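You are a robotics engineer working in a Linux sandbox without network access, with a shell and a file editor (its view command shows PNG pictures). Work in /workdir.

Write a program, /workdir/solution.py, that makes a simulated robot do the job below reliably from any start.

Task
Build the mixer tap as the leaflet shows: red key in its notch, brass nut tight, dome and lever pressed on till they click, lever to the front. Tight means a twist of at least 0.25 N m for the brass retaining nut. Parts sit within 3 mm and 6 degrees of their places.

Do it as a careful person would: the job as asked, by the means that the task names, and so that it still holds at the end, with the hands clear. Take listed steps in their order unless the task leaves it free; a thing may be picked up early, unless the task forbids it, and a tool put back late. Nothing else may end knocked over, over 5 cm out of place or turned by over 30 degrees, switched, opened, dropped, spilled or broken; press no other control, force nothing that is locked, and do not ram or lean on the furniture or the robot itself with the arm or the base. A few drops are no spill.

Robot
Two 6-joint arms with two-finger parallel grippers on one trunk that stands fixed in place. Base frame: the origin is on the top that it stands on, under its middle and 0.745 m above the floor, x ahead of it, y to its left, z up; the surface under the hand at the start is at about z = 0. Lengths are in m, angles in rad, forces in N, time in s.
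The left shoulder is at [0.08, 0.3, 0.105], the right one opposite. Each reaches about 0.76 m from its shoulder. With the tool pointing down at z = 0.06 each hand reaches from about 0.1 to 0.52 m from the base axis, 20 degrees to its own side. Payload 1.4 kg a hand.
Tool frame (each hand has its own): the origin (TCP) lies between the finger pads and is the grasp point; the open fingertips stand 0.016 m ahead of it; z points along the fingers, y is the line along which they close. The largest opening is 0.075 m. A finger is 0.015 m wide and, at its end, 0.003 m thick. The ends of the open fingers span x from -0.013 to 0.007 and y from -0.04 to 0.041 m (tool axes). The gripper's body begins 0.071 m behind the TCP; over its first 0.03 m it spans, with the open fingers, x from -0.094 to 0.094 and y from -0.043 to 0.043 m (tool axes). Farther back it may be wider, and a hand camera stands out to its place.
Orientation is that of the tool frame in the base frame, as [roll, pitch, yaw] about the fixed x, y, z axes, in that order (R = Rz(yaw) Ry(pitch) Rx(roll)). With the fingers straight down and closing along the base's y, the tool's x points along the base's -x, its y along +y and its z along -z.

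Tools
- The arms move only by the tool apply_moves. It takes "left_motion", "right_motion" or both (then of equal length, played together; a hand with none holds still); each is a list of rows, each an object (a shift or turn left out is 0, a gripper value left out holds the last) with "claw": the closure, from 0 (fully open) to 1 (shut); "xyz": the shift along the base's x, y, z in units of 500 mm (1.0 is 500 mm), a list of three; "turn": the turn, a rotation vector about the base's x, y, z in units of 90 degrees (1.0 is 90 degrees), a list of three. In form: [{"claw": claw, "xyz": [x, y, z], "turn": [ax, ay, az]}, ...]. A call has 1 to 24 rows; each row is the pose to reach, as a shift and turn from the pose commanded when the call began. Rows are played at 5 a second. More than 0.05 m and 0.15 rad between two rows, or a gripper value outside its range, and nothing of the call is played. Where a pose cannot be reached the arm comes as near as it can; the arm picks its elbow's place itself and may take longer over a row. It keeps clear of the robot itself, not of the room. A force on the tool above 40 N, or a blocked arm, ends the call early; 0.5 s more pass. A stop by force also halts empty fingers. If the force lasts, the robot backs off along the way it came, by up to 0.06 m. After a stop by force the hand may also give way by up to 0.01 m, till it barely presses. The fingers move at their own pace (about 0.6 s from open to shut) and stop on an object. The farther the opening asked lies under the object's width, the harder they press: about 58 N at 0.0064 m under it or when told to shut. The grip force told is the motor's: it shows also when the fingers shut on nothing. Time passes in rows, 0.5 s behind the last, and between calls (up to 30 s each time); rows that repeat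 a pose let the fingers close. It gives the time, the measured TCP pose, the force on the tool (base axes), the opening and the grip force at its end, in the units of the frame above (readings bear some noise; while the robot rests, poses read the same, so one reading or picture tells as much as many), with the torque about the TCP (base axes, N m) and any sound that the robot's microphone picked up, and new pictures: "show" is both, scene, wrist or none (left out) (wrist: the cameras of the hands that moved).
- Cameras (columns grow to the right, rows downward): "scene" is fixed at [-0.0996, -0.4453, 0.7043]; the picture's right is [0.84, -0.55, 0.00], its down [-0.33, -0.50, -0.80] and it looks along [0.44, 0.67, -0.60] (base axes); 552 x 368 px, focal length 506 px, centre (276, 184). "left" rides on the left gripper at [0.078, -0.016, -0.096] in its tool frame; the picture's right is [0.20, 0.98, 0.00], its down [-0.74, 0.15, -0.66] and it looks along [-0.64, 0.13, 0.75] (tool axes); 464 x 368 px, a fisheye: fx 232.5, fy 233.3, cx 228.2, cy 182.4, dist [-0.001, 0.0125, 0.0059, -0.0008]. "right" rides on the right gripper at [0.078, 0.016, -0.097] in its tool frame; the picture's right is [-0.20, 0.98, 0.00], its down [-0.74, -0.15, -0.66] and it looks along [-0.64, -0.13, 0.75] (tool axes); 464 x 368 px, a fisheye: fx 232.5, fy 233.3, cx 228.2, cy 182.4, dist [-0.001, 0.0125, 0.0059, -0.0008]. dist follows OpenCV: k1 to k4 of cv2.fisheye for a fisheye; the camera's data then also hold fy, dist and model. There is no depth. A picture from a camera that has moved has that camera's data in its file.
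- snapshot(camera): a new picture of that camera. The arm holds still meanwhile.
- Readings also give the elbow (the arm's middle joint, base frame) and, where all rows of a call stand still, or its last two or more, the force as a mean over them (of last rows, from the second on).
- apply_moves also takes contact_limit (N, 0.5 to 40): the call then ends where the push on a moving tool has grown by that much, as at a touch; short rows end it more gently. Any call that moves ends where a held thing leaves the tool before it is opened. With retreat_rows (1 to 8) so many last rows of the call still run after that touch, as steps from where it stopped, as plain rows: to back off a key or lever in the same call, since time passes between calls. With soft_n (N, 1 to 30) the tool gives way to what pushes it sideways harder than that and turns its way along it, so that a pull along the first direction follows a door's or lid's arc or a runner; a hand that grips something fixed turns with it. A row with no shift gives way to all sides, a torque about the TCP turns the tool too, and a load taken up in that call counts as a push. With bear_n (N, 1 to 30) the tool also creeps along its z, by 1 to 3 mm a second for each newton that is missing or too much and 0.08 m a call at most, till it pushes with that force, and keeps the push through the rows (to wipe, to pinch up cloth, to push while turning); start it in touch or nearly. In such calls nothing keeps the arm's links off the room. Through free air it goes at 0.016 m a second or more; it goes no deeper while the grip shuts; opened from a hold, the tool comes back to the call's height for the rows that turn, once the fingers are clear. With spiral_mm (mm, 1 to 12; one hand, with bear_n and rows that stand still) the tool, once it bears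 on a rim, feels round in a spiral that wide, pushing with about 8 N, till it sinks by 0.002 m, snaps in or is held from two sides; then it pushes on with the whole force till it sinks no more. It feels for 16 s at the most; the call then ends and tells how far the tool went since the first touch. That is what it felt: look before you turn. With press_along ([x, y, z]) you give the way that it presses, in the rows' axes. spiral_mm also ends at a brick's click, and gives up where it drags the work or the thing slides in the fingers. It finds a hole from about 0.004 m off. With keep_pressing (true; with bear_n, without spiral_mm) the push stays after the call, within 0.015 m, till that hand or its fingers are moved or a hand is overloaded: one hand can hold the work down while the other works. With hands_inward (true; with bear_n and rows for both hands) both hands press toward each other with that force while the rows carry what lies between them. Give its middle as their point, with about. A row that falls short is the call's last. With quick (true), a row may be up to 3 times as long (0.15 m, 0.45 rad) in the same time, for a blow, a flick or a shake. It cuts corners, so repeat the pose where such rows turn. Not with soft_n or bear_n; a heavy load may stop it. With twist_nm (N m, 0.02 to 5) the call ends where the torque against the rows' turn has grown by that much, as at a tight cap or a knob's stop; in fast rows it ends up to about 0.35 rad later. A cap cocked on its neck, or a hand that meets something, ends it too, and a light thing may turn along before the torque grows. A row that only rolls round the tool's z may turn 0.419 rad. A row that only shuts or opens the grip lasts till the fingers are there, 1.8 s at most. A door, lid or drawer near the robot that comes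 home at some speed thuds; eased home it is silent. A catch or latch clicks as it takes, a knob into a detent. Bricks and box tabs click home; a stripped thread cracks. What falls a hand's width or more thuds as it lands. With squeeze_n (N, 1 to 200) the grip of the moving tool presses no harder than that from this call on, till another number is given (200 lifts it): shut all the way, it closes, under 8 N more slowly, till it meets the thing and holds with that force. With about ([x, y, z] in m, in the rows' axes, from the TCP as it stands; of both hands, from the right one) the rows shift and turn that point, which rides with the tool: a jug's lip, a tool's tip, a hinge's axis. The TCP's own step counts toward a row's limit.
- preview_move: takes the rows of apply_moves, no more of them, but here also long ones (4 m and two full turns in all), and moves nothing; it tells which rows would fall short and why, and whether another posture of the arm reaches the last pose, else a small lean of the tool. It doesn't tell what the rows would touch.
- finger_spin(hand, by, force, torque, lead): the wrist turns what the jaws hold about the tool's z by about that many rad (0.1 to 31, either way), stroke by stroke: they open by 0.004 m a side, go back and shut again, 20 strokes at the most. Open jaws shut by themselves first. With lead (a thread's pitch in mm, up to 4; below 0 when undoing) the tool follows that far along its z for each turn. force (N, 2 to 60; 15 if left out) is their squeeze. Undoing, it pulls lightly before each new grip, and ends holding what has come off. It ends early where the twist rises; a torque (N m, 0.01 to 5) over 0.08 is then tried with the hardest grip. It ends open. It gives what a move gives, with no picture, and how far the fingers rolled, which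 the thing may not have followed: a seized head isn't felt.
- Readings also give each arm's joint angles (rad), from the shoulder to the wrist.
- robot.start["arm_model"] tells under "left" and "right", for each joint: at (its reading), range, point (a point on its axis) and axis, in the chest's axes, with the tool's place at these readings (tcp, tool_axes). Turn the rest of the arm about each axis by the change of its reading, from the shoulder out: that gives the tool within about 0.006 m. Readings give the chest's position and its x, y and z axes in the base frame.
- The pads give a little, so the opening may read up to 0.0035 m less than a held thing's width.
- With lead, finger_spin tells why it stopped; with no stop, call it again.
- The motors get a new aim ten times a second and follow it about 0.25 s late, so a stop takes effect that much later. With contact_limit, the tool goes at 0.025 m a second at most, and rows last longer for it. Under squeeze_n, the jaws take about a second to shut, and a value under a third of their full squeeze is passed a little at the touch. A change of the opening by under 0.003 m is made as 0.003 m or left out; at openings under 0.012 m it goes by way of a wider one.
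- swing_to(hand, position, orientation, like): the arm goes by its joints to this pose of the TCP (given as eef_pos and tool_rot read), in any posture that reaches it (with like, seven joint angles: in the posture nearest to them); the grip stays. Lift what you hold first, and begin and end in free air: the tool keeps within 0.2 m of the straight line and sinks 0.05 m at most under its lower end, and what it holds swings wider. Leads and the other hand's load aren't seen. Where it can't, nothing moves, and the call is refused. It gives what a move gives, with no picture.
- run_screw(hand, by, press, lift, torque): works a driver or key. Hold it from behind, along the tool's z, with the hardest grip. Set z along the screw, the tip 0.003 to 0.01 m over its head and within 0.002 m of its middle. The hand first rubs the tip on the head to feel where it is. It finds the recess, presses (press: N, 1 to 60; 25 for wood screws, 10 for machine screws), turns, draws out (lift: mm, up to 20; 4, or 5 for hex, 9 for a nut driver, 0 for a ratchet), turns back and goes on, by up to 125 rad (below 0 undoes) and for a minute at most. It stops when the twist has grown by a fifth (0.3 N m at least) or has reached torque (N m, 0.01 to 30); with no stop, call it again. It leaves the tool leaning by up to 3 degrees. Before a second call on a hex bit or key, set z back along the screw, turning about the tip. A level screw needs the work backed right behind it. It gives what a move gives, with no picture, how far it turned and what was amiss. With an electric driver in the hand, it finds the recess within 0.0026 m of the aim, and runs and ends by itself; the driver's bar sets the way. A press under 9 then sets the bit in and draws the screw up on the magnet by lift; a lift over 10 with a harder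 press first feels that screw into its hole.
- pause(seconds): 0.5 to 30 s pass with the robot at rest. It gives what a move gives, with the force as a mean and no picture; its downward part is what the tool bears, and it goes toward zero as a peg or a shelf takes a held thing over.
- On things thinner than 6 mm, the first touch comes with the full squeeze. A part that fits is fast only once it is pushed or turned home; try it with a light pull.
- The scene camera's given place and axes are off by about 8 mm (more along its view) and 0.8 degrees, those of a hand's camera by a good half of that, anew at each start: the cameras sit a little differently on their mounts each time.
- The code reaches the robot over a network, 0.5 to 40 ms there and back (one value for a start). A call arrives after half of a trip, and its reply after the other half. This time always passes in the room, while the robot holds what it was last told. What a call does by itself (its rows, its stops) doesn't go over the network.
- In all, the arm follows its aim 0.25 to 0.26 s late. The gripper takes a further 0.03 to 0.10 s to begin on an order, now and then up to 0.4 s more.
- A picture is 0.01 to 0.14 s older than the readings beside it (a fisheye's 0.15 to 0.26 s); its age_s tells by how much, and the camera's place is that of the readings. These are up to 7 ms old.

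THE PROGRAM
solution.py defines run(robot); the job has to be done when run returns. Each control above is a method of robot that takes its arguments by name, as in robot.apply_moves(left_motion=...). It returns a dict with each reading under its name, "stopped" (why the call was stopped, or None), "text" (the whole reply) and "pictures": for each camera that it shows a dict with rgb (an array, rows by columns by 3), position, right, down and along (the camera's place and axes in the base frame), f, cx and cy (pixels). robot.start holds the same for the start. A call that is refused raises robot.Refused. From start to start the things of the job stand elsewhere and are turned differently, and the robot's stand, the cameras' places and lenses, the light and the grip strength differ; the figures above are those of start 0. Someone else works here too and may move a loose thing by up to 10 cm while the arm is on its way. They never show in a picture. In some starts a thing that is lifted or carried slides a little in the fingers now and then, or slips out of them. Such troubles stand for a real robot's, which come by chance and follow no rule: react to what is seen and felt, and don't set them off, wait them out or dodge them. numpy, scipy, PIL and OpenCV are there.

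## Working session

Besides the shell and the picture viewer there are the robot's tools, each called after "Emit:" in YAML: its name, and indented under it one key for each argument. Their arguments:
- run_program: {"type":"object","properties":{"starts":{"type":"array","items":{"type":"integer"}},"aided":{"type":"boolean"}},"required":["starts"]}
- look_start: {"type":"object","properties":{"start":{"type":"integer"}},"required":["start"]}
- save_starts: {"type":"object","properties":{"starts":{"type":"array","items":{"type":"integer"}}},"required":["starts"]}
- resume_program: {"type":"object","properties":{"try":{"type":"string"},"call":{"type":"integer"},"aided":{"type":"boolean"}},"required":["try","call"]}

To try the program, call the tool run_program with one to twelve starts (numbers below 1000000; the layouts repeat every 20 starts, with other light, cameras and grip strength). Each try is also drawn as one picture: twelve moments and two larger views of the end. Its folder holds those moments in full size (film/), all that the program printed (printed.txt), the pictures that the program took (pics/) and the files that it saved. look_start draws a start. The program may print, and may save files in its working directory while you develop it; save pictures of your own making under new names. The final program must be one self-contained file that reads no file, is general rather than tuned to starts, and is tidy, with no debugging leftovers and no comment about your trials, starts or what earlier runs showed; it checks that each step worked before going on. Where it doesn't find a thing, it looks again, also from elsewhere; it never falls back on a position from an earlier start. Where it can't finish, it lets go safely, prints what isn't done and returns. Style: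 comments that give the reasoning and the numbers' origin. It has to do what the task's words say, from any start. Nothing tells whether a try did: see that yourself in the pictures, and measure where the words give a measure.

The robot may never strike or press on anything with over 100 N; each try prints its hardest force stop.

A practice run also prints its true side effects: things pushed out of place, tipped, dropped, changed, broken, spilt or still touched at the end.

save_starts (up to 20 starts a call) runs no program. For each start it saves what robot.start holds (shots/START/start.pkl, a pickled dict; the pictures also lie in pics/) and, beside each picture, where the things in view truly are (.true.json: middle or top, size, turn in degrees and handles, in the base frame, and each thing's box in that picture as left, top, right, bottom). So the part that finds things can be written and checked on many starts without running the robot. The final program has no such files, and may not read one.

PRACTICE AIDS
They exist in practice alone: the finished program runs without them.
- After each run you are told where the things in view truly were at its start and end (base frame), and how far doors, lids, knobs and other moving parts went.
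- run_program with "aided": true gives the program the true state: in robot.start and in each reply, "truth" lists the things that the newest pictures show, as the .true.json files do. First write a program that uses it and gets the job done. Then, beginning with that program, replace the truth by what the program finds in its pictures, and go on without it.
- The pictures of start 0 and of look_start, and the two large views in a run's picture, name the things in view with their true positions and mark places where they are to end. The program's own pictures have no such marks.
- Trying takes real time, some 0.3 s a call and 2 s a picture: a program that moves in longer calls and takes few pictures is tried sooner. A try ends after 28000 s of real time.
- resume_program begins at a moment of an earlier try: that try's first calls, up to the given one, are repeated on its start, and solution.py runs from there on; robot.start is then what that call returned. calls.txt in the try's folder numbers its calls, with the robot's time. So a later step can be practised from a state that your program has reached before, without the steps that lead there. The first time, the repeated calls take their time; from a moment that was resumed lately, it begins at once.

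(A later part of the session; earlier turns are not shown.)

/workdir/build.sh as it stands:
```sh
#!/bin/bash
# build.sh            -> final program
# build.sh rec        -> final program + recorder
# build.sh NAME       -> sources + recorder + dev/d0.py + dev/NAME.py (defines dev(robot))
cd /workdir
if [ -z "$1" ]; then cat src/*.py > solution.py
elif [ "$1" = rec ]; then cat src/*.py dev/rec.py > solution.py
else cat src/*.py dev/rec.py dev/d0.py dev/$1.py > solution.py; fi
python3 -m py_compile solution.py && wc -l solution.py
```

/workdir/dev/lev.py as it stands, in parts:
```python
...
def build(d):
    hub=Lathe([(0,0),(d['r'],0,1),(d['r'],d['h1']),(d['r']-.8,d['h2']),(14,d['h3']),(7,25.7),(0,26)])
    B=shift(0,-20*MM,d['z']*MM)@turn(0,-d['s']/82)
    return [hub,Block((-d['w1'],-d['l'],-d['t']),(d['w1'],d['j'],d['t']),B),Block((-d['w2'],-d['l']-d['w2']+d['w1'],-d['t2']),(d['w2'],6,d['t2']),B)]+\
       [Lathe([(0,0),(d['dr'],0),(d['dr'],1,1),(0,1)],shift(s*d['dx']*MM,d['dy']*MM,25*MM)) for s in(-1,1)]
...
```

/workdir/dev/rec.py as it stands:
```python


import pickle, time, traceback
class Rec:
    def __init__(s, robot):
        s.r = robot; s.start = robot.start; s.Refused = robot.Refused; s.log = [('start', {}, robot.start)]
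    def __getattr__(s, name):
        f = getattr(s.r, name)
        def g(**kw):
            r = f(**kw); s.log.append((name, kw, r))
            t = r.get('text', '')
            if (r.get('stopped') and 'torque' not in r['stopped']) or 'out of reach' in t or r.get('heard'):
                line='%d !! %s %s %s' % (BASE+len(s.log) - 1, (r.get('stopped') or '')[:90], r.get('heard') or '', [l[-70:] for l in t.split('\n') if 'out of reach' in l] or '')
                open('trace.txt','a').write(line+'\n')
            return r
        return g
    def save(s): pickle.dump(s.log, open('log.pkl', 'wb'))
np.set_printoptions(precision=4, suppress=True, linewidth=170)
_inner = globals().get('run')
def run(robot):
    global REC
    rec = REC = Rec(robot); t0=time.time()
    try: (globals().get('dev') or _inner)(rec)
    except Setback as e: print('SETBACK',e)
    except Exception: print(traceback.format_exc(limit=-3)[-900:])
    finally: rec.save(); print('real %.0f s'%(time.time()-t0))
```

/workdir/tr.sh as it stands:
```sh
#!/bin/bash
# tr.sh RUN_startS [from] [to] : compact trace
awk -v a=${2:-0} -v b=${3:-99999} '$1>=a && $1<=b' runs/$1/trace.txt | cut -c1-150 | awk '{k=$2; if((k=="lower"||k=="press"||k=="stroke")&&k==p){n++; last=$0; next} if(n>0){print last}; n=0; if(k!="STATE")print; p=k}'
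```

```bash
        for doubt, height in ((4 * MM, 0.4 * LIFT), (2 * MM, 0), (1.5 * MM, 0)):
            views.append(rig.look(hand))
            pose = self.see_loose(part, views[-2:], doubt)
            rig.settle(hand, pose @ shift(z=height) @ grasp, within=1.2 * MM)
        grip = Grip(rig, hand, part, inverse(rig.tool(hand)) @ pose)
        rig.jaws(hand, 0)
        if not grip.holds():
            raise Setback("the jaws shut to %.0f mm on the %s" % (rig.opening(hand) / MM, part.name))
        grip.square()
        self.grip = grip
        del bench.loose[part]
        rig.glide(hand, grip.tool_for(pose @ shift(z=lift)), step=0.008 if bench.over_tap(pose) else 0.025)
        grip.see(rig.look(hand))

    def let_go(self, rise_by):
        """Open the jaws and draw the hand straight off."""
        grip, self.grip = self.grip, None
        self.rig.jaws(grip.hand, grip.part.gape)
        rise(self.rig, grip.hand, rise_by)

    def set_down(self, later=None):
        """Put the part in the hand on the spare place that suits its next move, on the bench as it will be later."""
        rig, grip = self.rig, self.grip
        place = relay(rig.hands, later or self.bench, grip.part, [(grip.hand, inverse(grip.held)[None], np.zeros(1))]).place
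        if place is None:
            raise Setback("there is no place to put the %s down" % grip.part.name)
        self.go_to(grip.hand, grip.tool_for(place @ shift(z=LIFT)))
        grip.see(rig.look(grip.hand))
        rig.settle(grip.hand, grip.tool_for(place @ shift(z=0.01)), within=1.5 * MM)
        grip.lower(place, -0.012)
        rig.ease(grip.hand)
        self.bench.loose[grip.part] = grip.centred(place)
        self.let_go(LIFT)

    def put_on(self, yaw):
        """Bring the part in the hand over the tap, slide it on and press it."""
        rig, bench, grip = self.rig, self.bench, self.grip
        part, hand = grip.part, grip.hand

        def over(height):
            return grip.tool_for(bench.tap @ turn(2, yaw) @ shift(z=part.entry + height))

        self.go_to(hand, over(HOVER))
        for doubt, height in ((3 * MM, 0.012), (1.5 * MM, 0.005), (MM, 0.005)):
            view = rig.look(hand)
            grip.see(view)
            if not grip.known:
                raise Setback("the %s has slipped in the fingers" % part.name)
            self.see_tap(view, doubt, [(part.shape, grip.pose())])
            rig.settle(hand, over(height))
        base = grip.slide_in(bench.tap @ turn(2, yaw))
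        if part is SPOUT:
            grip.lower(base, part.seat)
        mark("in", self, base)
        rig.clicked = False
        grip.press(base, part.push)
        bench.fitted[part] = shift(z=THREAD_START) if part is NUT else seat_of(part, yaw)
        self.let_go(part.entry + HOVER - max(grip.height(base), part.seat))
        self.inspect(part, hand)

    # ------------------------------------------------------------ working on the tap

    def best_reach(self, costs_of):
        """The hand and the index at which costs_of(hand) is least."""
        costs = np.array([costs_of(hand) for hand in self.rig.hands])
        side, *index = np.unravel_index(costs.argmin(), costs.shape)
        if not np.isfinite(costs.min()):
            raise Setback("no hand can get at the tap")
        return (self.rig.hands[side], *index)

    def press_from_above(self, part):
        """Press a part home with the fingertips, which cannot slide off as the pads may."""
        rig, bench = self.rig, self.bench
        opening, height = part.crown
        tools, now = fingers_at(height, HEADINGS, LEANS), bench.fitted[part]
        # The fingertips are meant to touch, so the part counts as lower than it is.
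        things = bench.fixtures() + [(placed(part.shape, shift(z=-0.006) @ now), bench.tap)]
        hand, k = self.best_reach(lambda hand: lean_costs() + reach_costs(hand, bench.tap @ now, tools, 0.035, opening, things))
        rig.jaws(hand, opening)
        grip = Grip(rig, hand, part, inverse(tools[k]))
        self.go_to(hand, bench.tap @ now @ shift(z=0.035) @ tools[k])
        for doubt, lift in ((3 * MM, 0.024), (1.5 * MM, 0.008)):
            self.see_tap(rig.look(hand), doubt)
            rig.settle(hand, bench.tap @ shift(z=now[2, 3] + lift) @ tools[k])
        grip.lower(bench.tap, part.seat - 0.003)
        grip.press(bench.tap, 33)
        rise(rig, hand, 0.035)
        rig.jaws(hand, part.gape)
        self.inspect(part, hand)

    def screw_down(self):
        """Run the nut down in strokes of the whole hand about the tap's axis, and tighten it."""
        rig, bench = self.rig, self.bench

        def stroke_costs(hand):
            """The cost per turn of strokes, by lean, first heading and number of headings."""
            costs = own_costs(NUT) + reach_costs(hand, bench.tap @ shift(z=NUT.seat), grasps(NUT), 0.04, NUT.gape, bench.things())
            costs = costs.reshape(-1, len(COMPASS))
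            worst = np.maximum.accumulate([np.roll(costs, k, 1) for k in range(25)])
            return np.moveaxis((worst + 3) / np.maximum(np.arange(25) - 4, 1e-3)[:, None, None], 0, -1)

        hand, lean, first, count = self.best_reach(stroke_costs)
        lean, first, span = LEANS[lean * len(COMPASS)], COMPASS[first], COMPASS[count]
        trace("strokes", hand.side, np.degrees([lean, span]))

        def tool(angle, lift=0.0):
            """The tool at the nut, so far into a stroke."""
            height = np.clip(THREAD_START - PITCH * self.turned / (2 * np.pi), NUT.seat, THREAD_START)
            return bench.tap @ fingers_at(height + NUT.tip + lift, first - angle, lean)

        def angle_now():
            now = inverse(bench.tap) @ rig.tool(hand)
            return wrap(first - span / 2 - np.arctan2(-now[0, 1], now[1, 1])) + span / 2

        def swing(angle, lift=0.0, **options):
            angles = np.linspace(angle_now(), angle, int(abs(angle - angle_now()) / 0.13) + 2)[1:]
            return rig.follow(hand, tool(angles, lift), **options)

        def grip_at(angle):
            rig.jaws(hand, NUT.gape)
            swing(angle)
            rig.settle(hand, tool(angle), within=1.5 * MM)
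            # With this squeeze the pads slip at about 0.6 N m, which spares the thread.
            if abs(rig.jaws(hand, 0, squeeze=45) - NUT.width) > 3 * MM:
                raise Setback("the jaws shut to %.0f mm on the nut" % (rig.opening(hand) / MM))

        def tighten():
            """Twist harder and harder. True once the nut stands up to it."""
            start, felt = angle_now(), [0.0]
            while len(felt) < 14 and angle_now() - start < 25 * DEG and felt[-1] < TIGHT:
                rig.bear(hand, tool(angle_now() + DEG), bench.tap[:3, 3], torque=-min(0.15 * len(felt), TIGHT) * UP)
                rig.move(hand, [{}] * 3)
                felt.append(rig.torque(hand)[2])
            trace("twist", np.round(felt, 2), np.degrees(angle_now() - start))
            self.turned += angle_now() - start
            rig.ease(hand)
            return np.sort(felt)[-2:].mean() > TIGHT - 0.1 or max(felt) >= TIGHT

        rig.jaws(hand, NUT.gape)
        self.go_to(hand, tool(span / 2, 0.04))
        for doubt, lift in ((3 * MM, 0.015), (1.5 * MM, 0)):
            self.see_tap(rig.look(hand), doubt)
            rig.settle(hand, tool(span / 2, lift), within=1.5 * MM)
        tight, most = False, self.turned + 6 * 2 * np.pi
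        while not tight and self.turned < most:
            grip_at(0)
            try:
                free = swing(span, -MM, twist_nm=0.3)
            finally:
                self.turned += angle_now()
            trace("stroke", np.degrees(self.turned), rig.force(hand), rig.torque(hand))
            if not free or self.turned > 4.3 * 2 * np.pi:
                grip_at(span / 3)
                tight = tighten()
        # Tight long before the thread's end means that it is cocked: back it off again.
        cocked = tight and self.turned < 3 * 2 * np.pi
        while cocked and self.turned > -span / 2:
            grip_at(span)
            swing(0)
            self.turned -= span
        rig.jaws(hand, NUT.gape)
        swing(span / 2)
        rise(rig, hand, 0.04)
        if cocked or not tight:
            self.turned = 0.0
            raise Setback("the nut binds on its thread" if cocked else "the nut turns without getting tight")
        bench.fitted[NUT] = seat_of(NUT)
        if self.inspect(NUT, hand)[2, 3] > NUT.seat + 3 * MM:
            raise Setback("the nut is tight, but not down")

    def swivel(self, goal=0.0):
        """Measure the spout's yaw from above its tube, and lead it round till that is the goal."""
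        rig, bench = self.rig, self.bench
        for _ in range(6):
            yaw = yaw_of(bench.fitted[SPOUT])
            # Shorter ways cost more, but may be easier to reach.
            ends = yaw + np.clip(wrap(goal - yaw), -SWIVELS, SWIVELS)
            hand, way, k = self.best_reach(lambda hand: [
                swivel_costs(hand, bench, np.linspace(yaw, end, 4)) + 4 * abs(wrap(goal - end)) for end in ends])
            end = ends[way]

            def tool(angle, lift=0.0):
                return bench.tap @ shift(z=SPOUT.seat + lift) @ turn(2, angle) @ tube_grasps()[0][k]

            rig.jaws(hand, TUBE_GAPE)
            self.go_to(hand, tool(yaw, LIFT))
            yaw = self.spout_yaw(hand)
            if abs(wrap(goal - yaw)) > STRAIGHT:
                rig.glide(hand, tool(yaw, LIFT / 2))
                rig.settle(hand, tool(yaw), within=2 * MM)
                # A light grip centres the tube and lets it slide.
                rig.jaws(hand, 0, squeeze=8)
                rig.follow(hand, tool(yaw + np.linspace(0, wrap(end - yaw), int(abs(wrap(end - yaw)) / 0.06) + 2)[1:]))
                rig.settle(hand, tool(end), within=MM)
                bench.fitted[SPOUT] = seat_of(SPOUT, end)
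                rig.jaws(hand, TUBE_GAPE)
                rise(rig, hand, LIFT)
                yaw = self.spout_yaw(hand)
            if abs(wrap(goal - yaw)) < 1.5 * STRAIGHT:
                return
        raise Setback("the spout does not stay where it is turned to")

    def spout_yaw(self, hand):
        """Measure the fitted spout's yaw; it may have swung far from where it was."""
        bench, view = self.bench, self.rig.look(hand)
        self.see_tap(view, 2 * MM, [(SPOUT.shape, bench.tap @ bench.fitted[SPOUT])], but=SPOUT)
        pose, support = fit_spout(bench, [view])
        trace("spout yaw", np.degrees(yaw_of(pose)), support)
        if support < SEEN:
            raise Setback("the spout does not show where it was")
        bench.fitted[SPOUT] = pose
        return yaw_of(pose)

    # ------------------------------------------------------------ the leaflet's steps

    def make_room(self):
        """Move aside the parts that could hardly be taken once the spout's tube hangs over them."""
        hands, bench = self.rig.hands, self.bench
        later = bench.with_spout(0.0)
        for part in PARTS[1:]:
            if self.grip is None:
                picks = pick_costs(hands, bench, part)
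                if pick_costs(hands, later, part).min() > picks.min() + 4:
                    move = relay(hands, later, part, best_few(hands, grasps(part), picks))
                    trace("plan", part.name, "aside", move.cost)
                    if move.hand is not None:
                        self.take(part, move.hand, move.grasp)
            if self.grip is not None:
                self.set_down(later)

    def clear_way_to(self, part):
        """Swivel the spout aside if a part that is wanted has got under its tube all the same."""
        bench, now = self.bench, yaw_of(self.bench.fitted[SPOUT])
        turns = np.array([0, -40, 40, -80, 80]) * DEG
        costs = [pick_costs(self.rig.hands, bench.with_spout(now + angle), part).min() for angle in turns]
        best = np.argmin(costs + (turns != 0) * (8 + np.abs(turns) + swivel_room(bench, now, now + turns)))
        if best:
            self.swivel(now + turns[best])

    def fetch(self, part):
        """Get a part into a hand that can put it on the tap. Returns its yaw there."""
        for detour in (4, 8, 30, 30):
            move = NO_MOVE
            if self.grip is None:
                if part is not SPOUT:
                    self.clear_way_to(part)
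                move = plan(self.rig.hands, self.bench, part, detour)
                trace("plan", part.name, move.hand.side, move.cost, np.degrees(np.arccos(-move.grasp[2, 2])), move.place is None)
                self.take(part, move.hand, move.grasp)
            grip = self.grip
            costs, yaws = fitting_costs(grip.hand, self.bench, part, turn(2, COMPASS) @ inverse(grip.held))
            if move.place is None and grip.known and np.isfinite(costs[0]):
                return yaws[0]
            self.set_down()
        raise Setback("no hand can bring the %s to the tap" % part.name)

    def fit(self, part):
        """Get a part from where it is onto its seat, and make it fast."""
        bench = self.bench
        if part not in bench.fitted:
            yaw = self.fetch(part)
            mark("taken", self, yaw)
            self.put_on(yaw)
        if part is NUT:
            self.screw_down()
        elif part.crown is not None:
            if not self.rig.clicked:
                self.press_from_above(part)
            if not self.rig.clicked:
                raise Setback("the %s has not clicked" % part.name)
            bench.fitted[part] = seat_of(part)
        self.rig.clicked = False
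        self.done.append(part)

    def turn_to_front(self):
        if abs(yaw_of(self.bench.fitted[SPOUT])) > 3 * DEG:
            self.swivel()

    def stand_clear(self):
        for hand in self.free_hands():
            retire(self.rig, hand, UNKNOWN if self.bench.tap is None else self.bench.things())

    # ------------------------------------------------------------ after a setback

    def draw_back(self):
        """Take the load off the arms and raise them, with the part if a hand still has it."""
        rig, bench, grip = self.rig, self.bench, self.grip
        if grip is not None and not grip.holds():
            bench.loose[grip.part], self.grip = grip.pose(), None
        for hand in rig.hands:
            rig.ease(hand)
            if hand not in self.free_hands():
                above = bench.tap[2, 3] + grip.part.entry + HOVER - grip.pose()[2, 3]
                rise(rig, hand, max(above, 0.005), step=0.006)
            elif rig.tool(hand)[2, 3] < 0.215:
                if rig.opening(hand) > 5 * MM:
                    rig.jaws(hand, rig.opening(hand) + 0.015)
                rise(rig, hand, 0.215 - rig.tool(hand)[2, 3])

    def look_again(self):
        """Find everything anew that is not in a hand."""
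        rig, bench = self.rig, self.bench
        if bench.tap is None:
            return self.begin()
        views = [] if self.grip is None else [rig.look(self.grip.hand)]
        views += survey(rig, self.free_hands(), bench.things() + UNKNOWN)
        self.locate(views)
        if SPOUT in self.done:
            pose, support = fit_spout(bench, best_views(views, bench.tap[:3, 3])[:3])
            if support > SEEN:
                bench.fitted[SPOUT] = pose

    def insist(self, step, *what):
        """Do a step, and after a setback look again and try anew."""
        for tries_left in range(TRIES - 1, -1, -1):
            try:
                if tries_left < TRIES - 1:
                    self.draw_back()
                    self.look_again()
                return step(*what)
            except Setback as why:
                print("Setback: %s" % why)
                trace("setback", why)
                if not tries_left:
                    raise

    def give_up(self):
        """Put down what is held and take the hands away, as far as that can be done."""
        for step in (self.draw_back, lambda: self.grip and self.set_down(), self.stand_clear):
            try:
                step()
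            except Setback as why:
                print("While giving up: %s" % why)


TRIES = 7


def run(robot):
    job = Job(robot)
    try:
        job.insist(lambda: job.bench.tap is not None or job.begin())
        job.insist(job.make_room)
        for part in PARTS:
            job.insist(job.fit, part)
            mark("fitted", job, part)
            if part is SPOUT:
                job.insist(job.turn_to_front)
        # The work on the tap may have nudged the spout.
        job.insist(job.swivel)
        job.insist(job.stand_clear)
        print("The tap is built.")
    except Setback:
        job.give_up()
        print("Not done: %s." % (", ".join(part.name for part in PARTS if part not in job.done) or "turning the spout to the front"))
E
python3 - <<'E'
def sub(f,a,b):
    s=open('/workdir/'+f).read(); assert s.count(a)==1,(f,a); open('/workdir/'+f,'w').write(s.replace(a,b))
sub('src/50_rig.py','''    def view_of(self, hand, picture):
        view = View(picture)
        view.hand, view.reading, view.opening = hand, hand.reading(self.reply), self.opening(hand)
''','''    def view_of(self, hand, reply):
        view = View(reply["pictures"][hand.side])
        view.hand, view.reading, view.opening = hand, hand.reading(reply), reply[hand.side + "_gripper_width"]
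''')
sub('src/50_rig.py','return self.view_of(hand, self.reply["pictures"][hand.side])','return self.view_of(hand, self.reply)')
sub('src/60_survey.py','def rise(rig, hand, lift):','def rise(rig, hand, lift, step=0.015):')
sub('src/60_survey.py','int(lift / 0.015)','int(lift / step)')
sub('src/65_find.py','''def find_tap(bench, views):''','''def fit_tap(bench, views, guess):
    return fit_shape(best_views(views, guess[:3, 3])[:4], bench.tap_shape(SPOUT), guess, [3 * MM, 3 * MM, MM, 0, 0, DEG])


def find_tap(bench, views):''')
sub('src/65_find.py','''    return max((fit_shape(best_views(views, guess[:3, 3])[:4], bench.tap_shape(), guess, [3 * MM, 3 * MM, MM, 0, 0, DEG])
                for guess in guesses), key=lambda fit: fit[1])
''','''    return max((fit_tap(bench, views, guess) for guess in guesses), key=lambda fit: fit[1])


def fit_spout(bench, views):
    """The fitted spout's pose on the tap, and how much of its tube shows there. It may have swung round."""
    def fit(yaw):
        pose, support = fit_shape(views, SPOUT.limb, bench.tap @ seat_of(SPOUT, yaw), [0.3 * MM, 0.3 * MM, MM, 0.7 * DEG, 0, 3 * DEG],
                                  [(bench.tap_shape(SPOUT), bench.tap)])
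        return seat_of(SPOUT, yaw_of(inverse(bench.tap) @ pose)), support

    last = yaw_of(bench.fitted[SPOUT])
    near = fit(last)
    return near if near[1] > PLAIN else max(map(fit, last + np.arange(-90, 91, 6) * DEG), key=lambda entry: entry[1])
''')
# dev hooks
s=open('/workdir/dev/d0.py').read()
s=s[:s.index("if 'locate' not in globals():")]
s=s.replace("grip=g and (g.hand.side,g.part.name,g.held,g.origin,g.grasp),","grip=g and (g.hand.side,g.part.name,g.held),done=[p.name for p in job.done],turned=job.turned,")
s=s.replace("    g=d['grip'];","    job.done=[BY[k] for k in d['done']]; job.turned=d['turned']\n    g=d['grip'];")
s=s.replace("    if tag.split()[0] in('plan',): print(line[:110])\n","")
s=s.replace("    open('trace.txt','a').write(line+'\\n')\n","    if tag.split()[0] in('find','see') and tag.split()[1] in BY and tr(tag.split()[1]): line+=' T'+str(tr(tag.split()[1]))\n    open('trace.txt','a').write(line+'\\n')\n")
open('/workdir/dev/d0.py','w').write(s)
sub('dev/rec.py',"print(line); open(","open(")
E
./build.sh full; cat > /tmp/a.py <<'E'
exec(open('/workdir/dev/lib.py').read())
for s in map(int,sys.argv[1:]):
    hands,b=HB(s); t=time.time(); later=b.with_spout(0.); o=[]
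    for P in PARTS[1:]:
        picks=pick_costs(hands,b,P); l=pick_costs(hands,later,P).min()
        if l>picks.min()+4:
            m=relay(hands,later,P,best_few(hands,grasps(P),picks)); o.append('ASIDE %s %.1f>%.1f %.1f'%(P.name[:3],l,picks.min(),m.cost))
            if m.hand: b.loose[P]=m.place
    for P in PARTS:
        for det in (4,8,30):
            try: m=plan(hands,b,P,det)
            except Setback as e: o.append('FAIL '+P.name); break
            o.append('%s %s %.1f %d%s'%(P.name[:3],m.hand.side[0],m.cost,np.degrees(np.arccos(-m.grasp[2,2]))+.5,'' if m.place is None else ' ->'))
            if m.place is None:
                if P is SPOUT: o[-1]+=' y%d'%(fitting_costs(m.hand,b,P,turn(2,COMPASS)@m.grasp)[1][0]/DEG)
                break
            b.loose[P]=m.place
        del b.loose[P]; b.fitted[P]=seat_of(P)
    print(s,' | '.join(o),'%.0fs'%(time.time()-t),flush=True)
E
export OMP_NUM_THREADS=1; timeout 560 python3 /tmp/a.py 0 1 2 3 4 5 6 7 8 9 > /tmp/o1 2>&1 & timeout 560 python3 /tmp/a.py 10 11 12 13 14 15 16 17 18 19 > /tmp/o2 2>&1; wait; cat /tmp/o1 /tmp/o2
```

```text
2199 solution.py
0 spo l 1.5 20 y0 | car l 2.3 28 | nut l 4.0 28 | dom l 2.4 24 | lev l 1.9 24 2s
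1 spo l 3.7 20 y-59 | car r 3.3 16 -> | car r 2.0 32 | nut r 2.0 28 | dom r 1.6 24 | lev r 3.1 12 -> | lev r 2.2 28 2s
2 spo l 0.7 20 y0 | car l 5.1 32 | nut r 3.2 32 | dom r 2.9 32 | lev r 3.8 12 -> | lev l 3.0 24 3s
3 spo l 2.7 24 y0 | car r 7.1 40 | nut r 4.7 36 | dom r 3.8 32 | lev l 3.5 28 1s
4 spo l 3.5 16 -> | spo r 1.5 20 y0 | car r 2.1 12 -> | car r 1.1 28 | nut r 1.2 24 | dom r 0.7 20 | lev r 2.0 12 -> | lev r 1.3 24 3s
5 spo l 1.1 24 y0 | car r 3.4 20 -> | car l 2.1 32 | nut r 3.2 32 | dom r 2.7 32 | lev r 2.7 16 -> | lev l 2.1 28 2s
6 spo l 4.8 20 y-82 | car r 2.8 16 -> | car l 1.4 24 | nut r 1.9 16 -> | nut l 0.8 20 | dom l 4.4 28 | lev l 4.2 24 2s
7 ASIDE car 7.4>1.4 3.7 | spo l 0.9 20 y0 | car l 2.1 28 | nut r 5.2 36 | dom l 2.9 24 | lev r 6.5 44 -> | lev l 1.7 24 2s
8 ASIDE lev inf>1.2 7.0 | spo l 2.9 24 y0 | car l 3.5 28 | nut l 4.0 28 | dom l 2.4 20 | lev l 5.5 36 2s
9 spo l 1.0 24 y0 | car r 7.9 44 | nut l 2.9 24 | dom l 2.0 24 | lev r 3.4 12 -> | lev l 2.3 28 2s
10 spo l 5.4 28 y-90 | car r 2.1 12 -> | car r 1.5 28 | nut r 1.3 20 | dom r 0.8 20 | lev r 1.2 24 2s
11 spo l 1.9 20 y0 | car r 7.0 32 -> | car l 2.1 28 | nut l 5.1 32 | dom l 3.0 24 | lev l 2.4 24 2s
12 spo l 1.3 20 y0 | car r 4.7 28 -> | car l 1.5 24 | nut r 5.5 40 | dom r 4.5 36 | lev r 1.6 16 -> | lev l 0.8 24 2s
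13 spo l 1.9 16 y0 | car l 4.9 32 | nut r 4.2 36 | dom l 2.8 20 | lev l 3.0 24 2s
14 spo l 0.6 20 y0 | car r 4.8 20 -> | car l 2.3 28 | nut r 3.1 32 | dom r 2.8 32 | lev r 2.1 16 -> | lev l 1.3 24 2s
15 spo l 1.7 20 y0 | car l 3.7 32 | nut r 3.2 32 | dom l 2.7 24 | lev l 2.8 24 2s
16 spo l 1.1 20 y0 | car l 2.9 28 | nut l 2.9 24 | dom l 2.0 24 | lev l 1.6 24 2s
17 spo l 3.5 32 y0 | car r 4.3 32 | nut r 0.8 20 | dom r 0.6 20 | lev r 2.0 12 -> | lev r 1.3 20 2s
18 ASIDE lev inf>0.8 2.4 | spo l 4.1 20 y-82 | car l 6.1 36 | nut r 4.9 36 | dom l 3.2 24 | lev l 1.4 24 2s
19 spo l 3.0 16 y0 | car r 3.3 20 -> | car l 1.1 24 | nut r 4.9 36 | dom l 2.9 20 | lev r 3.5 36 -> | lev l 0.9 20 2s
```

```bash
cd /workdir
grep -n "truth" solution.py | head; cp -r src /tmp/src_027
```

```text
2162:def truth(robot):
2164:    for l in robot.log: T.update(true_poses(l[2].get('truth',[])))
2169:        for t in l[2].get('truth',[]):
```

Emit:
run_program:
  starts: [0,1,3,5,6,7,8,9,11,12,18,19]
  aided: true

```text
start 0: the program ran to its end; ended at 1627 s after 333 calls; force stops 0; side effects: none; picture: runs/027_start0/film.png
truly, at the start (base frame, m): granite offcut with the tap body middle [0.337, 0.249, 0.078], turned -67.0 degrees; swivel spout middle [0.364, 0.46, 0.055], turned -90.0 degrees; tap cartridge middle [0.322, 0.057, 0.044], turned -64.0 degrees; brass retaining nut middle [0.455, -0.09, 0.016], turned -90.0 degrees; chrome dome middle [0.355, -0.09, 0.023], turned -90.0 degrees; tap lever middle [0.344, 0.0, 0.025], turned -90.0 degrees; tap kit board middle [0.385, 0.21, 0.032], turned -90.0 degrees; mixer tap leaflet middle [0.652, 0.214, 0.133], turned -90.0 degrees
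truly, at the end (base frame, m): granite offcut with the tap body middle [0.337, 0.249, 0.078], turned -67.0 degrees; swivel spout middle [0.36, 0.395, 0.054], turned 170.0 degrees; tap cartridge middle [0.322, 0.057, 0.044], turned -64.0 degrees; chrome dome middle [0.355, -0.09, 0.023], turned -90.0 degrees; tap lever middle [0.344, 0.0, 0.025], turned -90.0 degrees; tap kit board middle [0.385, 0.21, 0.032], turned -90.0 degrees
Setback: stopped in row 4 (left hand): the held thing left the tool
Setback: the spout cannot be made out
Setback: the spout cannot be made out
Setback: the spout cannot be made out
Setback: the spout cannot be made out
Setback: the spout cannot be made out
Setback: the spout cannot be made out
Not done: spout, cartridge, nut, dome, lever.
real 2771 s

start 1: the program ran to its end; ended at 670 s after 465 calls; force stops 0; side effects: none; picture: runs/027_start1/film.png
truly, at the start (base frame, m): granite offcut with the tap body middle [0.282, 0.118, 0.078], turned 145.0 degrees; swivel spout middle [0.385, 0.404, 0.037], turned 51.0 degrees; tap cartridge middle [0.396, -0.082, 0.043], turned -90.0 degrees; brass retaining nut middle [0.398, -0.172, 0.016], turned -90.0 degrees; chrome dome middle [0.306, -0.195, 0.023], turned 166.0 degrees; tap lever middle [0.287, -0.083, 0.025], turned -90.0 degrees; tap kit board middle [0.327, 0.127, 0.032], turned -90.0 degrees; mixer tap leaflet middle [0.6, 0.089, 0.133], turned -90.0 degrees
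truly, at the end (base frame, m): granite offcut with the tap body middle [0.282, 0.118, 0.078], turned 145.0 degrees; swivel spout middle [0.303, 0.148, 0.113], turned 145.0 degrees; chrome dome middle [0.256, 0.081, 0.144], turned -162.0 degrees; tap lever middle [0.28, 0.114, 0.177], turned 145.0 degrees; tap kit board middle [0.327, 0.127, 0.032], turned -90.0 degrees
The tap is built.
real 1316 s

start 3: the program ran to its end; ended at 708 s after 514 calls; force stops 0; side effects: none; picture: runs/027_start3/film.png
truly, at the start (base frame, m): granite offcut with the tap body middle [0.321, 0.135, 0.078], turned -123.0 degrees; swivel spout middle [0.415, 0.47, 0.034], turned -142.0 degrees; tap cartridge middle [0.509, -0.084, 0.043], turned -102.0 degrees; brass retaining nut middle [0.464, -0.181, 0.016], turned -143.0 degrees; chrome dome middle [0.337, -0.211, 0.023], turned -113.0 degrees; tap lever middle [0.344, -0.1, 0.025], turned -90.0 degrees; tap kit board middle [0.385, 0.11, 0.032], turned -90.0 degrees; mixer tap leaflet middle [0.643, 0.11, 0.133], turned -90.0 degrees
truly, at the end (base frame, m): granite offcut with the tap body middle [0.322, 0.135, 0.078], turned -124.0 degrees; swivel spout middle [0.292, 0.156, 0.113], turned -124.0 degrees; chrome dome middle [0.359, 0.11, 0.144], turned -170.0 degrees; tap lever middle [0.325, 0.133, 0.177], turned -123.0 degrees
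The tap is built.
real 1453 s

start 5: the program ran to its end; ended at 717 s after 464 calls; force stops 0; side effects: none; picture: runs/027_start5/film.png
truly, at the start (base frame, m): granite offcut with the tap body middle [0.323, 0.041, 0.078], turned -2.0 degrees; swivel spout middle [0.455, 0.331, 0.036], turned 79.0 degrees; tap cartridge middle [0.448, -0.11, 0.043], turned -119.0 degrees; brass retaining nut middle [0.455, -0.24, 0.016], turned -90.0 degrees; chrome dome middle [0.349, -0.222, 0.023], turned -25.0 degrees; tap lever middle [0.344, -0.15, 0.025], turned -90.0 degrees; tap kit board middle [0.385, 0.06, 0.032], turned -90.0 degrees; mixer tap leaflet middle [0.643, 0.06, 0.133], turned -90.0 degrees
truly, at the end (base frame, m): granite offcut with the tap body middle [0.324, 0.041, 0.078], turned -3.0 degrees; swivel spout middle [0.322, 0.005, 0.113], turned -3.0 degrees; chrome dome middle [0.326, 0.086, 0.144], turned 17.0 degrees; tap lever middle [0.323, 0.046, 0.177], turned -3.0 degrees
Setback: the cartridge is not where it was
The tap is built.
real 1467 s

start 6: the program ran to its end; ended at 683 s after 427 calls; force stops 0; side effects: tap dome is still touched; picture: runs/027_start6/film.png
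truly, at the start (base frame, m): granite offcut with the tap body middle [0.341, 0.111, 0.078], turned -45.0 degrees; swivel spout middle [0.329, 0.413, 0.037], turned -169.0 degrees; tap cartridge middle [0.43, -0.085, 0.043], turned 102.0 degrees; brass retaining nut middle [0.443, -0.18, 0.016], turned -24.0 degrees; chrome dome middle [0.336, -0.198, 0.023], turned -91.0 degrees; tap lever middle [0.326, -0.108, 0.025], turned -91.0 degrees; tap kit board middle [0.369, 0.102, 0.032], turned -91.0 degrees; mixer tap leaflet middle [0.647, 0.077, 0.133], turned -90.0 degrees
truly, at the end (base frame, m): granite offcut with the tap body middle [0.341, 0.111, 0.078], turned -45.0 degrees; swivel spout middle [0.316, 0.084, 0.113], turned -45.0 degrees; brass retaining nut middle [0.374, 0.142, 0.141], turned -3.0 degrees; chrome dome middle [0.334, -0.199, 0.206], turned -91.0 degrees; tap lever middle [0.326, -0.108, 0.025], turned -91.0 degrees; tap kit board middle [0.369, 0.102, 0.032], turned -91.0 degrees; mixer tap leaflet middle [0.647, 0.077, 0.133], turned -90.0 degrees
Setback: the left arm cannot reach along that way
Setback: the tap is nowhere to be seen
Setback: the tap is nowhere to be seen
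Setback: the right arm finds no clear way
  r = _umath_linalg.det(a, signature=signature)
Traceback (most recent call last):
  File "scipy/spatial/transform/_rotation.pyx", line 1159, in scipy.spatial.transform._rotation.Rotation.from_matrix
numpy.linalg.LinAlgError: SVD did not converge

real 1325 s

start 7: the program ran to its end; ended at 687 s after 326 calls; force stops 0; side effects: none; picture: runs/027_start7/film.png
truly, at the start (base frame, m): granite offcut with the tap body middle [0.369, 0.087, 0.078], turned 8.0 degrees; swivel spout middle [0.369, 0.49, 0.037], turned 94.0 degrees; tap cartridge middle [0.433, -0.043, 0.043], turned -88.0 degrees; brass retaining nut middle [0.445, -0.112, 0.016], turned 36.0 degrees; chrome dome middle [0.338, -0.137, 0.023], turned -88.0 degrees; tap lever middle [0.324, -0.047, 0.025], turned -88.0 degrees; tap kit board middle [0.357, 0.164, 0.032], turned -88.0 degrees; mixer tap leaflet middle [0.644, 0.157, 0.133], turned -89.0 degrees
truly, at the end (base frame, m): granite offcut with the tap body middle [0.368, 0.087, 0.078], turned 8.0 degrees; swivel spout middle [0.384, 0.052, 0.165], turned 15.0 degrees; tap cartridge middle [0.433, -0.043, 0.043], turned -88.0 degrees; brass retaining nut middle [0.445, -0.111, 0.016], turned 36.0 degrees; chrome dome middle [0.338, -0.136, 0.023], turned -88.0 degrees; tap lever middle [0.324, -0.047, 0.025], turned -88.0 degrees; tap kit board middle [0.357, 0.165, 0.032], turned -88.0 degrees
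Setback: the spout does not show where it was
Setback: the spout does not show where it was
Setback: the spout does not show where it was
Setback: the spout does not show where it was
Setback: the spout does not show where it was
Setback: the spout does not show where it was
Setback: the spout does not show where it was
Not done: cartridge, nut, dome, lever.
real 1087 s

start 8: the program ran to its end; ended at 2190 s after 1379 calls; force stops 0; side effects: none; picture: runs/027_start8/film.png
truly, at the start (base frame, m): granite offcut with the tap body middle [0.378, 0.163, 0.078], turned -15.0 degrees; swivel spout middle [0.455, 0.445, 0.037], turned 12.0 degrees; tap cartridge middle [0.453, 0.0, 0.043], turned -90.0 degrees; brass retaining nut middle [0.455, -0.09, 0.016], turned -90.0 degrees; chrome dome middle [0.355, -0.09, 0.023], turned -90.0 degrees; tap lever middle [0.344, 0.0, 0.025], turned -90.0 degrees; tap kit board middle [0.385, 0.21, 0.032], turned -90.0 degrees; mixer tap leaflet middle [0.65, 0.157, 0.133], turned -88.0 degrees
truly, at the end (base frame, m): granite offcut with the tap body middle [0.378, 0.162, 0.078], turned -16.0 degrees; swivel spout middle [0.368, 0.127, 0.113], turned -16.0 degrees; tap cartridge middle [0.39, 0.203, 0.151], turned -16.0 degrees; brass retaining nut middle [0.389, 0.205, 0.149], turned 7.0 degrees; chrome dome middle [0.355, -0.09, 0.023], turned -90.0 degrees; tap lever middle [0.157, -0.044, 0.016], turned 0.0 degrees; tap kit board middle [0.385, 0.21, 0.032], turned -90.0 degrees
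Setback: the left arm finds no clear way
Setback: the nut hangs on an edge, 10 mm over its seat
Setback: the nut turns without getting tight
Setback: the nut turns without getting tight
Setback: the nut turns without getting tight
Setback: the tap is nowhere to be seen
Setback: the tap is nowhere to be seen
Not done: nut, dome, lever.
real 3523 s

start 9: the program ran to its end; ended at 767 s after 474 calls; force stops 0; side effects: none; picture: runs/027_start9/film.png
truly, at the start (base frame, m): granite offcut with the tap body middle [0.277, 0.183, 0.078], turned 106.0 degrees; swivel spout middle [0.376, 0.501, 0.037], turned -170.0 degrees; tap cartridge middle [0.442, 0.015, 0.043], turned 70.0 degrees; brass retaining nut middle [0.411, -0.069, 0.016], turned 135.0 degrees; chrome dome middle [0.305, -0.09, 0.023], turned -90.0 degrees; tap lever middle [0.287, -0.017, 0.025], turned -80.0 degrees; tap kit board middle [0.335, 0.21, 0.032], turned -90.0 degrees; mixer tap leaflet middle [0.595, 0.17, 0.133], turned -90.0 degrees
truly, at the end (base frame, m): granite offcut with the tap body middle [0.278, 0.183, 0.078], turned 106.0 degrees; swivel spout middle [0.312, 0.194, 0.114], turned 107.0 degrees; chrome dome middle [0.234, 0.17, 0.144], turned -37.0 degrees; tap lever middle [0.274, 0.182, 0.177], turned 107.0 degrees; tap kit board middle [0.335, 0.21, 0.032], turned -90.0 degrees
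Setback: the cartridge is not where it was
The tap is built.
real 1432 s

start 11: the program ran to its end; ended at 662 s after 446 calls; force stops 0; side effects: none; picture: runs/027_start11/film.png
truly, at the start (base frame, m): granite offcut with the tap body middle [0.36, 0.171, 0.078], turned -90.0 degrees; swivel spout middle [0.371, 0.429, 0.037], turned 27.0 degrees; tap cartridge middle [0.495, 0.051, 0.043], turned 54.0 degrees; brass retaining nut middle [0.447, -0.13, 0.016], turned -90.0 degrees; chrome dome middle [0.347, -0.129, 0.023], turned -90.0 degrees; tap lever middle [0.337, -0.039, 0.025], turned -90.0 degrees; tap kit board middle [0.38, 0.171, 0.032], turned -90.0 degrees; mixer tap leaflet middle [0.65, 0.158, 0.133], turned -89.0 degrees
truly, at the end (base frame, m): granite offcut with the tap body middle [0.36, 0.171, 0.078], turned -91.0 degrees; swivel spout middle [0.323, 0.169, 0.113], turned -89.0 degrees; chrome dome middle [0.405, 0.17, 0.144], turned -54.0 degrees; tap lever middle [0.364, 0.171, 0.177], turned -91.0 degrees; tap kit board middle [0.38, 0.171, 0.032], turned -90.0 degrees
The tap is built.
real 1382 s

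start 12: the program ran to its end; ended at 723 s after 479 calls; force stops 0; side effects: none; picture: runs/027_start12/film.png
truly, at the start (base frame, m): granite offcut with the tap body middle [0.338, 0.143, 0.078], turned 55.0 degrees; swivel spout middle [0.403, 0.449, 0.034], turned -146.0 degrees; tap cartridge middle [0.484, -0.055, 0.043], turned 170.0 degrees; brass retaining nut middle [0.455, -0.223, 0.016], turned -171.0 degrees; chrome dome middle [0.34, -0.212, 0.023], turned -89.0 degrees; tap lever middle [0.338, -0.086, 0.025], turned -83.0 degrees; tap kit board middle [0.365, 0.088, 0.032], turned -89.0 degrees; mixer tap leaflet middle [0.653, 0.062, 0.133], turned -90.0 degrees
truly, at the end (base frame, m): granite offcut with the tap body middle [0.339, 0.143, 0.078], turned 55.0 degrees; swivel spout middle [0.369, 0.123, 0.113], turned 56.0 degrees; chrome dome middle [0.302, 0.168, 0.144], turned -42.0 degrees; tap lever middle [0.335, 0.145, 0.177], turned 56.0 degrees
The tap is built.
real 1427 s

start 18: the program ran to its end; ended at 813 s after 544 calls; force stops 0; side effects: none; picture: runs/027_start18/film.png
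truly, at the start (base frame, m): granite offcut with the tap body middle [0.33, 0.108, 0.078], turned 15.0 degrees; swivel spout middle [0.302, 0.456, 0.035], turned -62.0 degrees; tap cartridge middle [0.453, -0.05, 0.043], turned -90.0 degrees; brass retaining nut middle [0.455, -0.14, 0.016], turned -90.0 degrees; chrome dome middle [0.355, -0.14, 0.023], turned -90.0 degrees; tap lever middle [0.344, -0.05, 0.025], turned -90.0 degrees; tap kit board middle [0.385, 0.16, 0.032], turned -90.0 degrees; mixer tap leaflet middle [0.655, 0.098, 0.133], turned -91.0 degrees
truly, at the end (base frame, m): granite offcut with the tap body middle [0.331, 0.108, 0.078], turned 15.0 degrees; swivel spout middle [0.339, 0.073, 0.113], turned 14.0 degrees; chrome dome middle [0.319, 0.152, 0.144], turned -65.0 degrees; tap lever middle [0.327, 0.112, 0.177], turned 11.0 degrees; tap kit board middle [0.385, 0.16, 0.032], turned -90.0 degrees
Setback: stopped in row 3 (left hand): the held thing left the tool
The tap is built.
real 1550 s

start 19: the program ran to its end; ended at 199 s after 126 calls; force stops 7, the hardest at 40 N; side effects: none; picture: runs/027_start19/film.png
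truly, at the start (base frame, m): granite offcut with the tap body middle [0.344, 0.108, 0.078], turned 25.0 degrees; swivel spout middle [0.396, 0.476, 0.037], turned -113.0 degrees; tap cartridge middle [0.462, -0.054, 0.043], turned -96.0 degrees; brass retaining nut middle [0.459, -0.154, 0.016], turned -146.0 degrees; chrome dome middle [0.342, -0.147, 0.023], turned -88.0 degrees; tap lever middle [0.328, -0.057, 0.025], turned -88.0 degrees; tap kit board middle [0.361, 0.154, 0.032], turned -88.0 degrees; mixer tap leaflet middle [0.648, 0.141, 0.133], turned -89.0 degrees
truly, at the end (base frame, m): granite offcut with the tap body middle [0.345, 0.108, 0.078], turned 25.0 degrees; swivel spout middle [0.36, 0.075, 0.114], turned 25.0 degrees; tap cartridge middle [0.398, -0.005, 0.043], turned -97.0 degrees; brass retaining nut middle [0.459, -0.154, 0.016], turned -146.0 degrees; chrome dome middle [0.342, -0.147, 0.023], turned -88.0 degrees; tap lever middle [0.328, -0.057, 0.025], turned -88.0 degrees; tap kit board middle [0.361, 0.154, 0.032], turned -88.0 degrees
Setback: the cartridge is not where it was
Setback: stopped in row 4 (left hand): the force on the tool passed its limit at 40 N (the readings are from after the stop)
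Setback: stopped in row 5 (left hand): the force on the tool passed its limit at 40 N (the readings are from after the stop)
Setback: stopped in row 3 (left hand): the force on the tool passed its limit at 40 N (the readings are from after the stop)
Setback: stopped in row 5 (left hand): the force on the tool passed its limit at 40 N (the readings are from after the stop)
Setback: stopped in row 3 (left hand): the force on the tool passed its limit at 40 N (the readings are from after the stop)
Setback: stopped in row 3 (left hand): the force on the tool passed its limit at 40 N (the readings are from after the stop)
While giving up: stopped in row 2 (left hand): the force on the tool passed its limit at 40 N (the readings are from after the stop)
Not done: cartridge, nut, dome, lever.
real 581 s
```

```bash
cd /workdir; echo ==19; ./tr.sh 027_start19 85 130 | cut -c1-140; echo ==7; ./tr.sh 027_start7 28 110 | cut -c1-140
```

```text
==19
85 lower [-0.3 0.6 -67.4 0.1 0.2 -0.1] [-0.6 1.2 -1.4] T([0.359, 0.074, 0.121], 25.0, 0, 0.074)
89 lower [-0.2 0.2 -74.1 -0.3 -0.1 0] [0.9 2.7 3.2] T([0.36, 0.075, 0.115], 25.0, 0, 0.069)
90 press [-0.1 0.2 -74.3 -0.3 -0.1 0] [-0.7 3.1 3.9] 0.00 T([0.36, 0.075, 0.115], 25.0, 0, 0.069)
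96 press [-1 -0.2 -75.6 0.1 0.3 -0.1] [0.6 4.5 14.5] 10.00 T([0.36, 0.075, 0.115], 25.0, 0, 0.069)
100 see tap [-0.8 -1.2 -1.1 0.1 0.2 -0.2] 0.69
100 on tap spout [-0.3 0.6 -74.3 1.2 -0.1 -0.8] 0.60 T([0.36, 0.075, 0.114], 25.0, 1, 0.067)
100 plan cartridge left 7.16 36.00 True
103 see cartridge [2.4 0.4 -1 0 -0.5 0.7] 0.10 T([0.462, -0.054, 0.043], -96.0, 0, 0.009)
103 setback the cartridge is not where it was
106 !! stopped in row 4 (left hand): the force on the tool passed its limit at 40 N (the readings  
106 setback stopped in row 4 (left hand): the force on the tool passed its limit at 40 N (the readings are from after the stop)
109 !! stopped in row 5 (left hand): the force on the tool passed its limit at 40 N (the readings  
109 setback stopped in row 5 (left hand): the force on the tool passed its limit at 40 N (the readings are from after the stop)
112 !! stopped in row 3 (left hand): the force on the tool passed its limit at 40 N (the readings  
112 setback stopped in row 3 (left hand): the force on the tool passed its limit at 40 N (the readings are from after the stop)
115 !! stopped in row 5 (left hand): the force on the tool passed its limit at 40 N (the readings  
115 setback stopped in row 5 (left hand): the force on the tool passed its limit at 40 N (the readings are from after the stop)
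118 !! stopped in row 3 (left hand): the force on the tool passed its limit at 40 N (the readings  
118 setback stopped in row 3 (left hand): the force on the tool passed its limit at 40 N (the readings are from after the stop)
121 !! stopped in row 3 (left hand): the force on the tool passed its limit at 40 N (the readings  
121 setback stopped in row 3 (left hand): the force on the tool passed its limit at 40 N (the readings are from after the stop)
124 !! stopped in row 2 (left hand): the force on the tool passed its limit at 40 N (the readings  
==7
32 tap [362.5 131.4 145.1 0 0 8] 0.55
32 find spout [281 480.7 16.1 12 13.2 93.8] 0.55 1.00 T([0.369, 0.49, 0.037], 94.0, 16, -0.036)
32 find cartridge [434.1 -43.1 13.6 -0 -0 -90] 0.56 1.9467821 T([0.433, -0.043, 0.043], -88.0, 0, 0.009)
32 find nut [444.7 -111.3 12.4 0 0 135] 0.79 1.00 T([0.445, -0.112, 0.016], 36.0, 0, 0.009)
32 find dome [338.2 -135.8 11.7 0 0 45] 0.56 1.00 T([0.338, -0.137, 0.023], -88.0, 0, 0.009)
32 find lever [364.8 -45.8 11.4 0 0 -88] 0.50 1.00 T([0.324, -0.047, 0.025], -88.0, 0, 0.009)
32 plan spout left 0.93 20.00 True
35 see spout [-1.6 -0.1 2 -0.2 0.7 -2] 0.63 T([0.369, 0.49, 0.037], 94.0, 16, -0.036)
38 see spout [-0 0.5 -0.4 -0.5 -0.3 -0.4] 0.54 T([0.369, 0.49, 0.037], 94.0, 16, -0.036)
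42 see spout [-0.4 -0 0.1 0.1 0.2 0.3] 0.59 T([0.369, 0.49, 0.037], 94.0, 16, -0.036)
45 held [-0 0.2 -0.2 -0.1 -0.3 -0.8] 0.64 T([0.379, 0.49, 0.077], 94.0, 17, 0.001)
47 held [0.4 0 -0.2 -0.3 0.2 -1] 0.62 T([0.378, 0.063, 0.209], 10.0, 1, 0.161)
47 see tap [-0.2 -2.9 -0.4 -0.4 -0.1 0.1] 0.60
50 held [0.1 0.1 -0.1 0.2 0.1 0.7] 0.62 T([0.376, 0.05, 0.199], 9.0, 0, 0.153)
50 see tap [0.1 0.7 0.3 -0.2 0 0] 0.60
52 held [-0.3 0.1 0.2 -0.1 -0 0] 0.64 T([0.375, 0.05, 0.194], 9.0, 1, 0.147)
52 see tap [0.5 0.5 -0.1 0.1 0 0.2] 0.63
58 lower [0.3 -1.2 3.8 -0.1 -0.1 0.1] [4.8 -1.6 0.4] T([0.378, 0.051, 0.193], 10.0, 1, 0.146)
66 lower [2 -1.9 -6.5 -0.5 -0.7 0.1] [0.4 -2.9 -0.1] T([0.388, 0.046, 0.164], 15.0, 14, 0.093)
67 dab [1.6 -1.8 -6.5 -0.2 -0.1 -0.3] [4.9 -3.8 4] [0 0] T([0.387, 0.046, 0.164], 15.0, 14, 0.093)
68 dab [1.4 -1.6 -6.9 -0.3 -0.4 -0.3] [4.3 -3.1 2.9] [0 0] T([0.387, 0.046, 0.164], 15.0, 14, 0.094)
69 dab [1.1 -1 -6.9 -0.1 -0.1 -0.3] [5.1 -3.9 4] [0 0] T([0.387, 0.047, 0.164], 15.0, 13, 0.095)
70 dab [0.8 -0.8 -7.1 -0.2 -0.1 -0.2] [5.4 -5.3 3] [-0.25 0.25] T([0.387, 0.047, 0.165], 15.0, 13, 0.097)
71 dab [0.5 -0.5 -7.4 -0.5 -0.3 -0] [4.1 -3.8 2.3] [-0.25 0.5] T([0.387, 0.047, 0.166], 15.0, 12, 0.098)
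72 dab [-0.2 0.4 -7.4 0 0.1 -0.1] [5.1 -2.8 3.9] [-0.5 0.75] T([0.387, 0.047, 0.166], 15.0, 12, 0.099)
73 dab [-0 0.7 -7.7 -0.2 -0.3 -0.1] [5.5 -3.6 2.1] [-0.75 1.5] T([0.386, 0.048, 0.166], 15.0, 11, 0.101)
74 dab [-0.4 1 -7.9 -0.2 -0.3 -0] [3.7 -4.9 1] [-1 1.75] T([0.386, 0.048, 0.167], 15.0, 11, 0.102)
75 dab [-0.4 1.2 -7.6 0.5 0.6 0] [5.9 -3.3 3.3] [-0.75 -1] T([0.387, 0.048, 0.167], 15.0, 11, 0.102)
76 dab [-0.6 1 -7.8 0.6 -0.2 -0] [7 -3 1.6] [-0.75 -1] T([0.386, 0.048, 0.167], 15.0, 10, 0.102)
77 dab [-1 1 -8.1 0.2 -0.3 -0.1] [5.5 -2.9 2] [-0.75 -1] T([0.386, 0.048, 0.167], 15.0, 10, 0.104)
78 dab [-0.8 1.1 -8 0.5 0.3 0.2] [4.2 -3.6 1.6] [-0.75 -1] T([0.386, 0.049, 0.168], 15.0, 10, 0.104)
79 dab [-0.9 0.5 -8.1 0.3 0.1 0.1] [7.6 -3.1 2.7] [-0.75 -1] T([0.386, 0.049, 0.168], 15.0, 9, 0.105)
80 dab [-1.9 -0.9 -8.3 0.2 0.1 -0] [8 -2.9 4.7] [-0.75 -1.25] T([0.386, 0.049, 0.168], 15.0, 9, 0.106)
81 dab [-1.2 0.3 -8.6 0 -0.3 0.2] [4.5 -2.4 1.9] [-0.5 -1.5] T([0.386, 0.049, 0.168], 15.0, 9, 0.107)
82 lower [0.1 -0 -9 -0.2 -0.5 0.2] [4.2 -0.8 2.8] T([0.386, 0.049, 0.168], 15.0, 8, 0.107)
83 lower [0.1 0.1 -9.5 -0.1 -0.5 0.3] [1.8 -1.1 3.6] T([0.386, 0.049, 0.168], 15.0, 8, 0.107)
84 dab [-0.6 -0.7 -9.4 0.2 0.8 0.1] [3.9 -1.5 6.5] [0.5 -1.25] T([0.386, 0.05, 0.169], 15.0, 8, 0.108)
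85 dab [-0.6 0 -10.3 -0.3 -0.1 0.1] [4.2 -1.7 4] [-0.75 1.25] T([0.386, 0.05, 0.168], 15.0, 7, 0.109)
86 dab [-0.7 0.3 -11 0.5 0.7 -0] [3.8 -0.6 4.1] [1 -1.25] T([0.386, 0.05, 0.169], 15.0, 7, 0.11)
87 dab [-1.2 -0.2 -11.3 0.2 0.4 -0] [4.2 -1.8 4.6] [1 -1.25] T([0.385, 0.051, 0.168], 15.0, 7, 0.111)
88 dab [-1.2 0.2 -11.7 0.6 0.8 -0] [6.7 -2.6 3.1] [1 -1.25] T([0.385, 0.051, 0.168], 15.0, 6, 0.111)
89 lower [0.5 1 -15.6 -0.2 -0.4 0.2] [2.6 -1.1 1.1] T([0.384, 0.051, 0.166], 15.0, 5, 0.112)
91 lower [0.6 1.1 -16.3 -0.3 -0.4 0.2] [3 -0.8 7.2] T([0.384, 0.051, 0.166], 15.0, 5, 0.112)
92 press [-0.6 0.1 -16.5 0 -0.1 -0.1] [-4.7 4.1 -0.7] 0.00 T([0.385, 0.051, 0.166], 15.0, 5, 0.112)
97 press [0.1 0.2 -18 0 -0.1 -0.1] [0.2 0.1 13.9] 7.50 T([0.384, 0.052, 0.165], 15.0, 4, 0.112)
101 see tap [-0.6 -0.3 -0.6 0.2 0.2 -0.3] 0.47
101 on tap spout [-0.2 0.8 -78.6 0.9 -0.5 3.5] 0.32 T([0.384, 0.052, 0.165], 15.0, 4, 0.112)
105 see tap [-1.3 6.6 0.2 0.2 -0.2 0.2] 0.47
105 spout yaw 69.90 0.21
105 setback the spout does not show where it was
```

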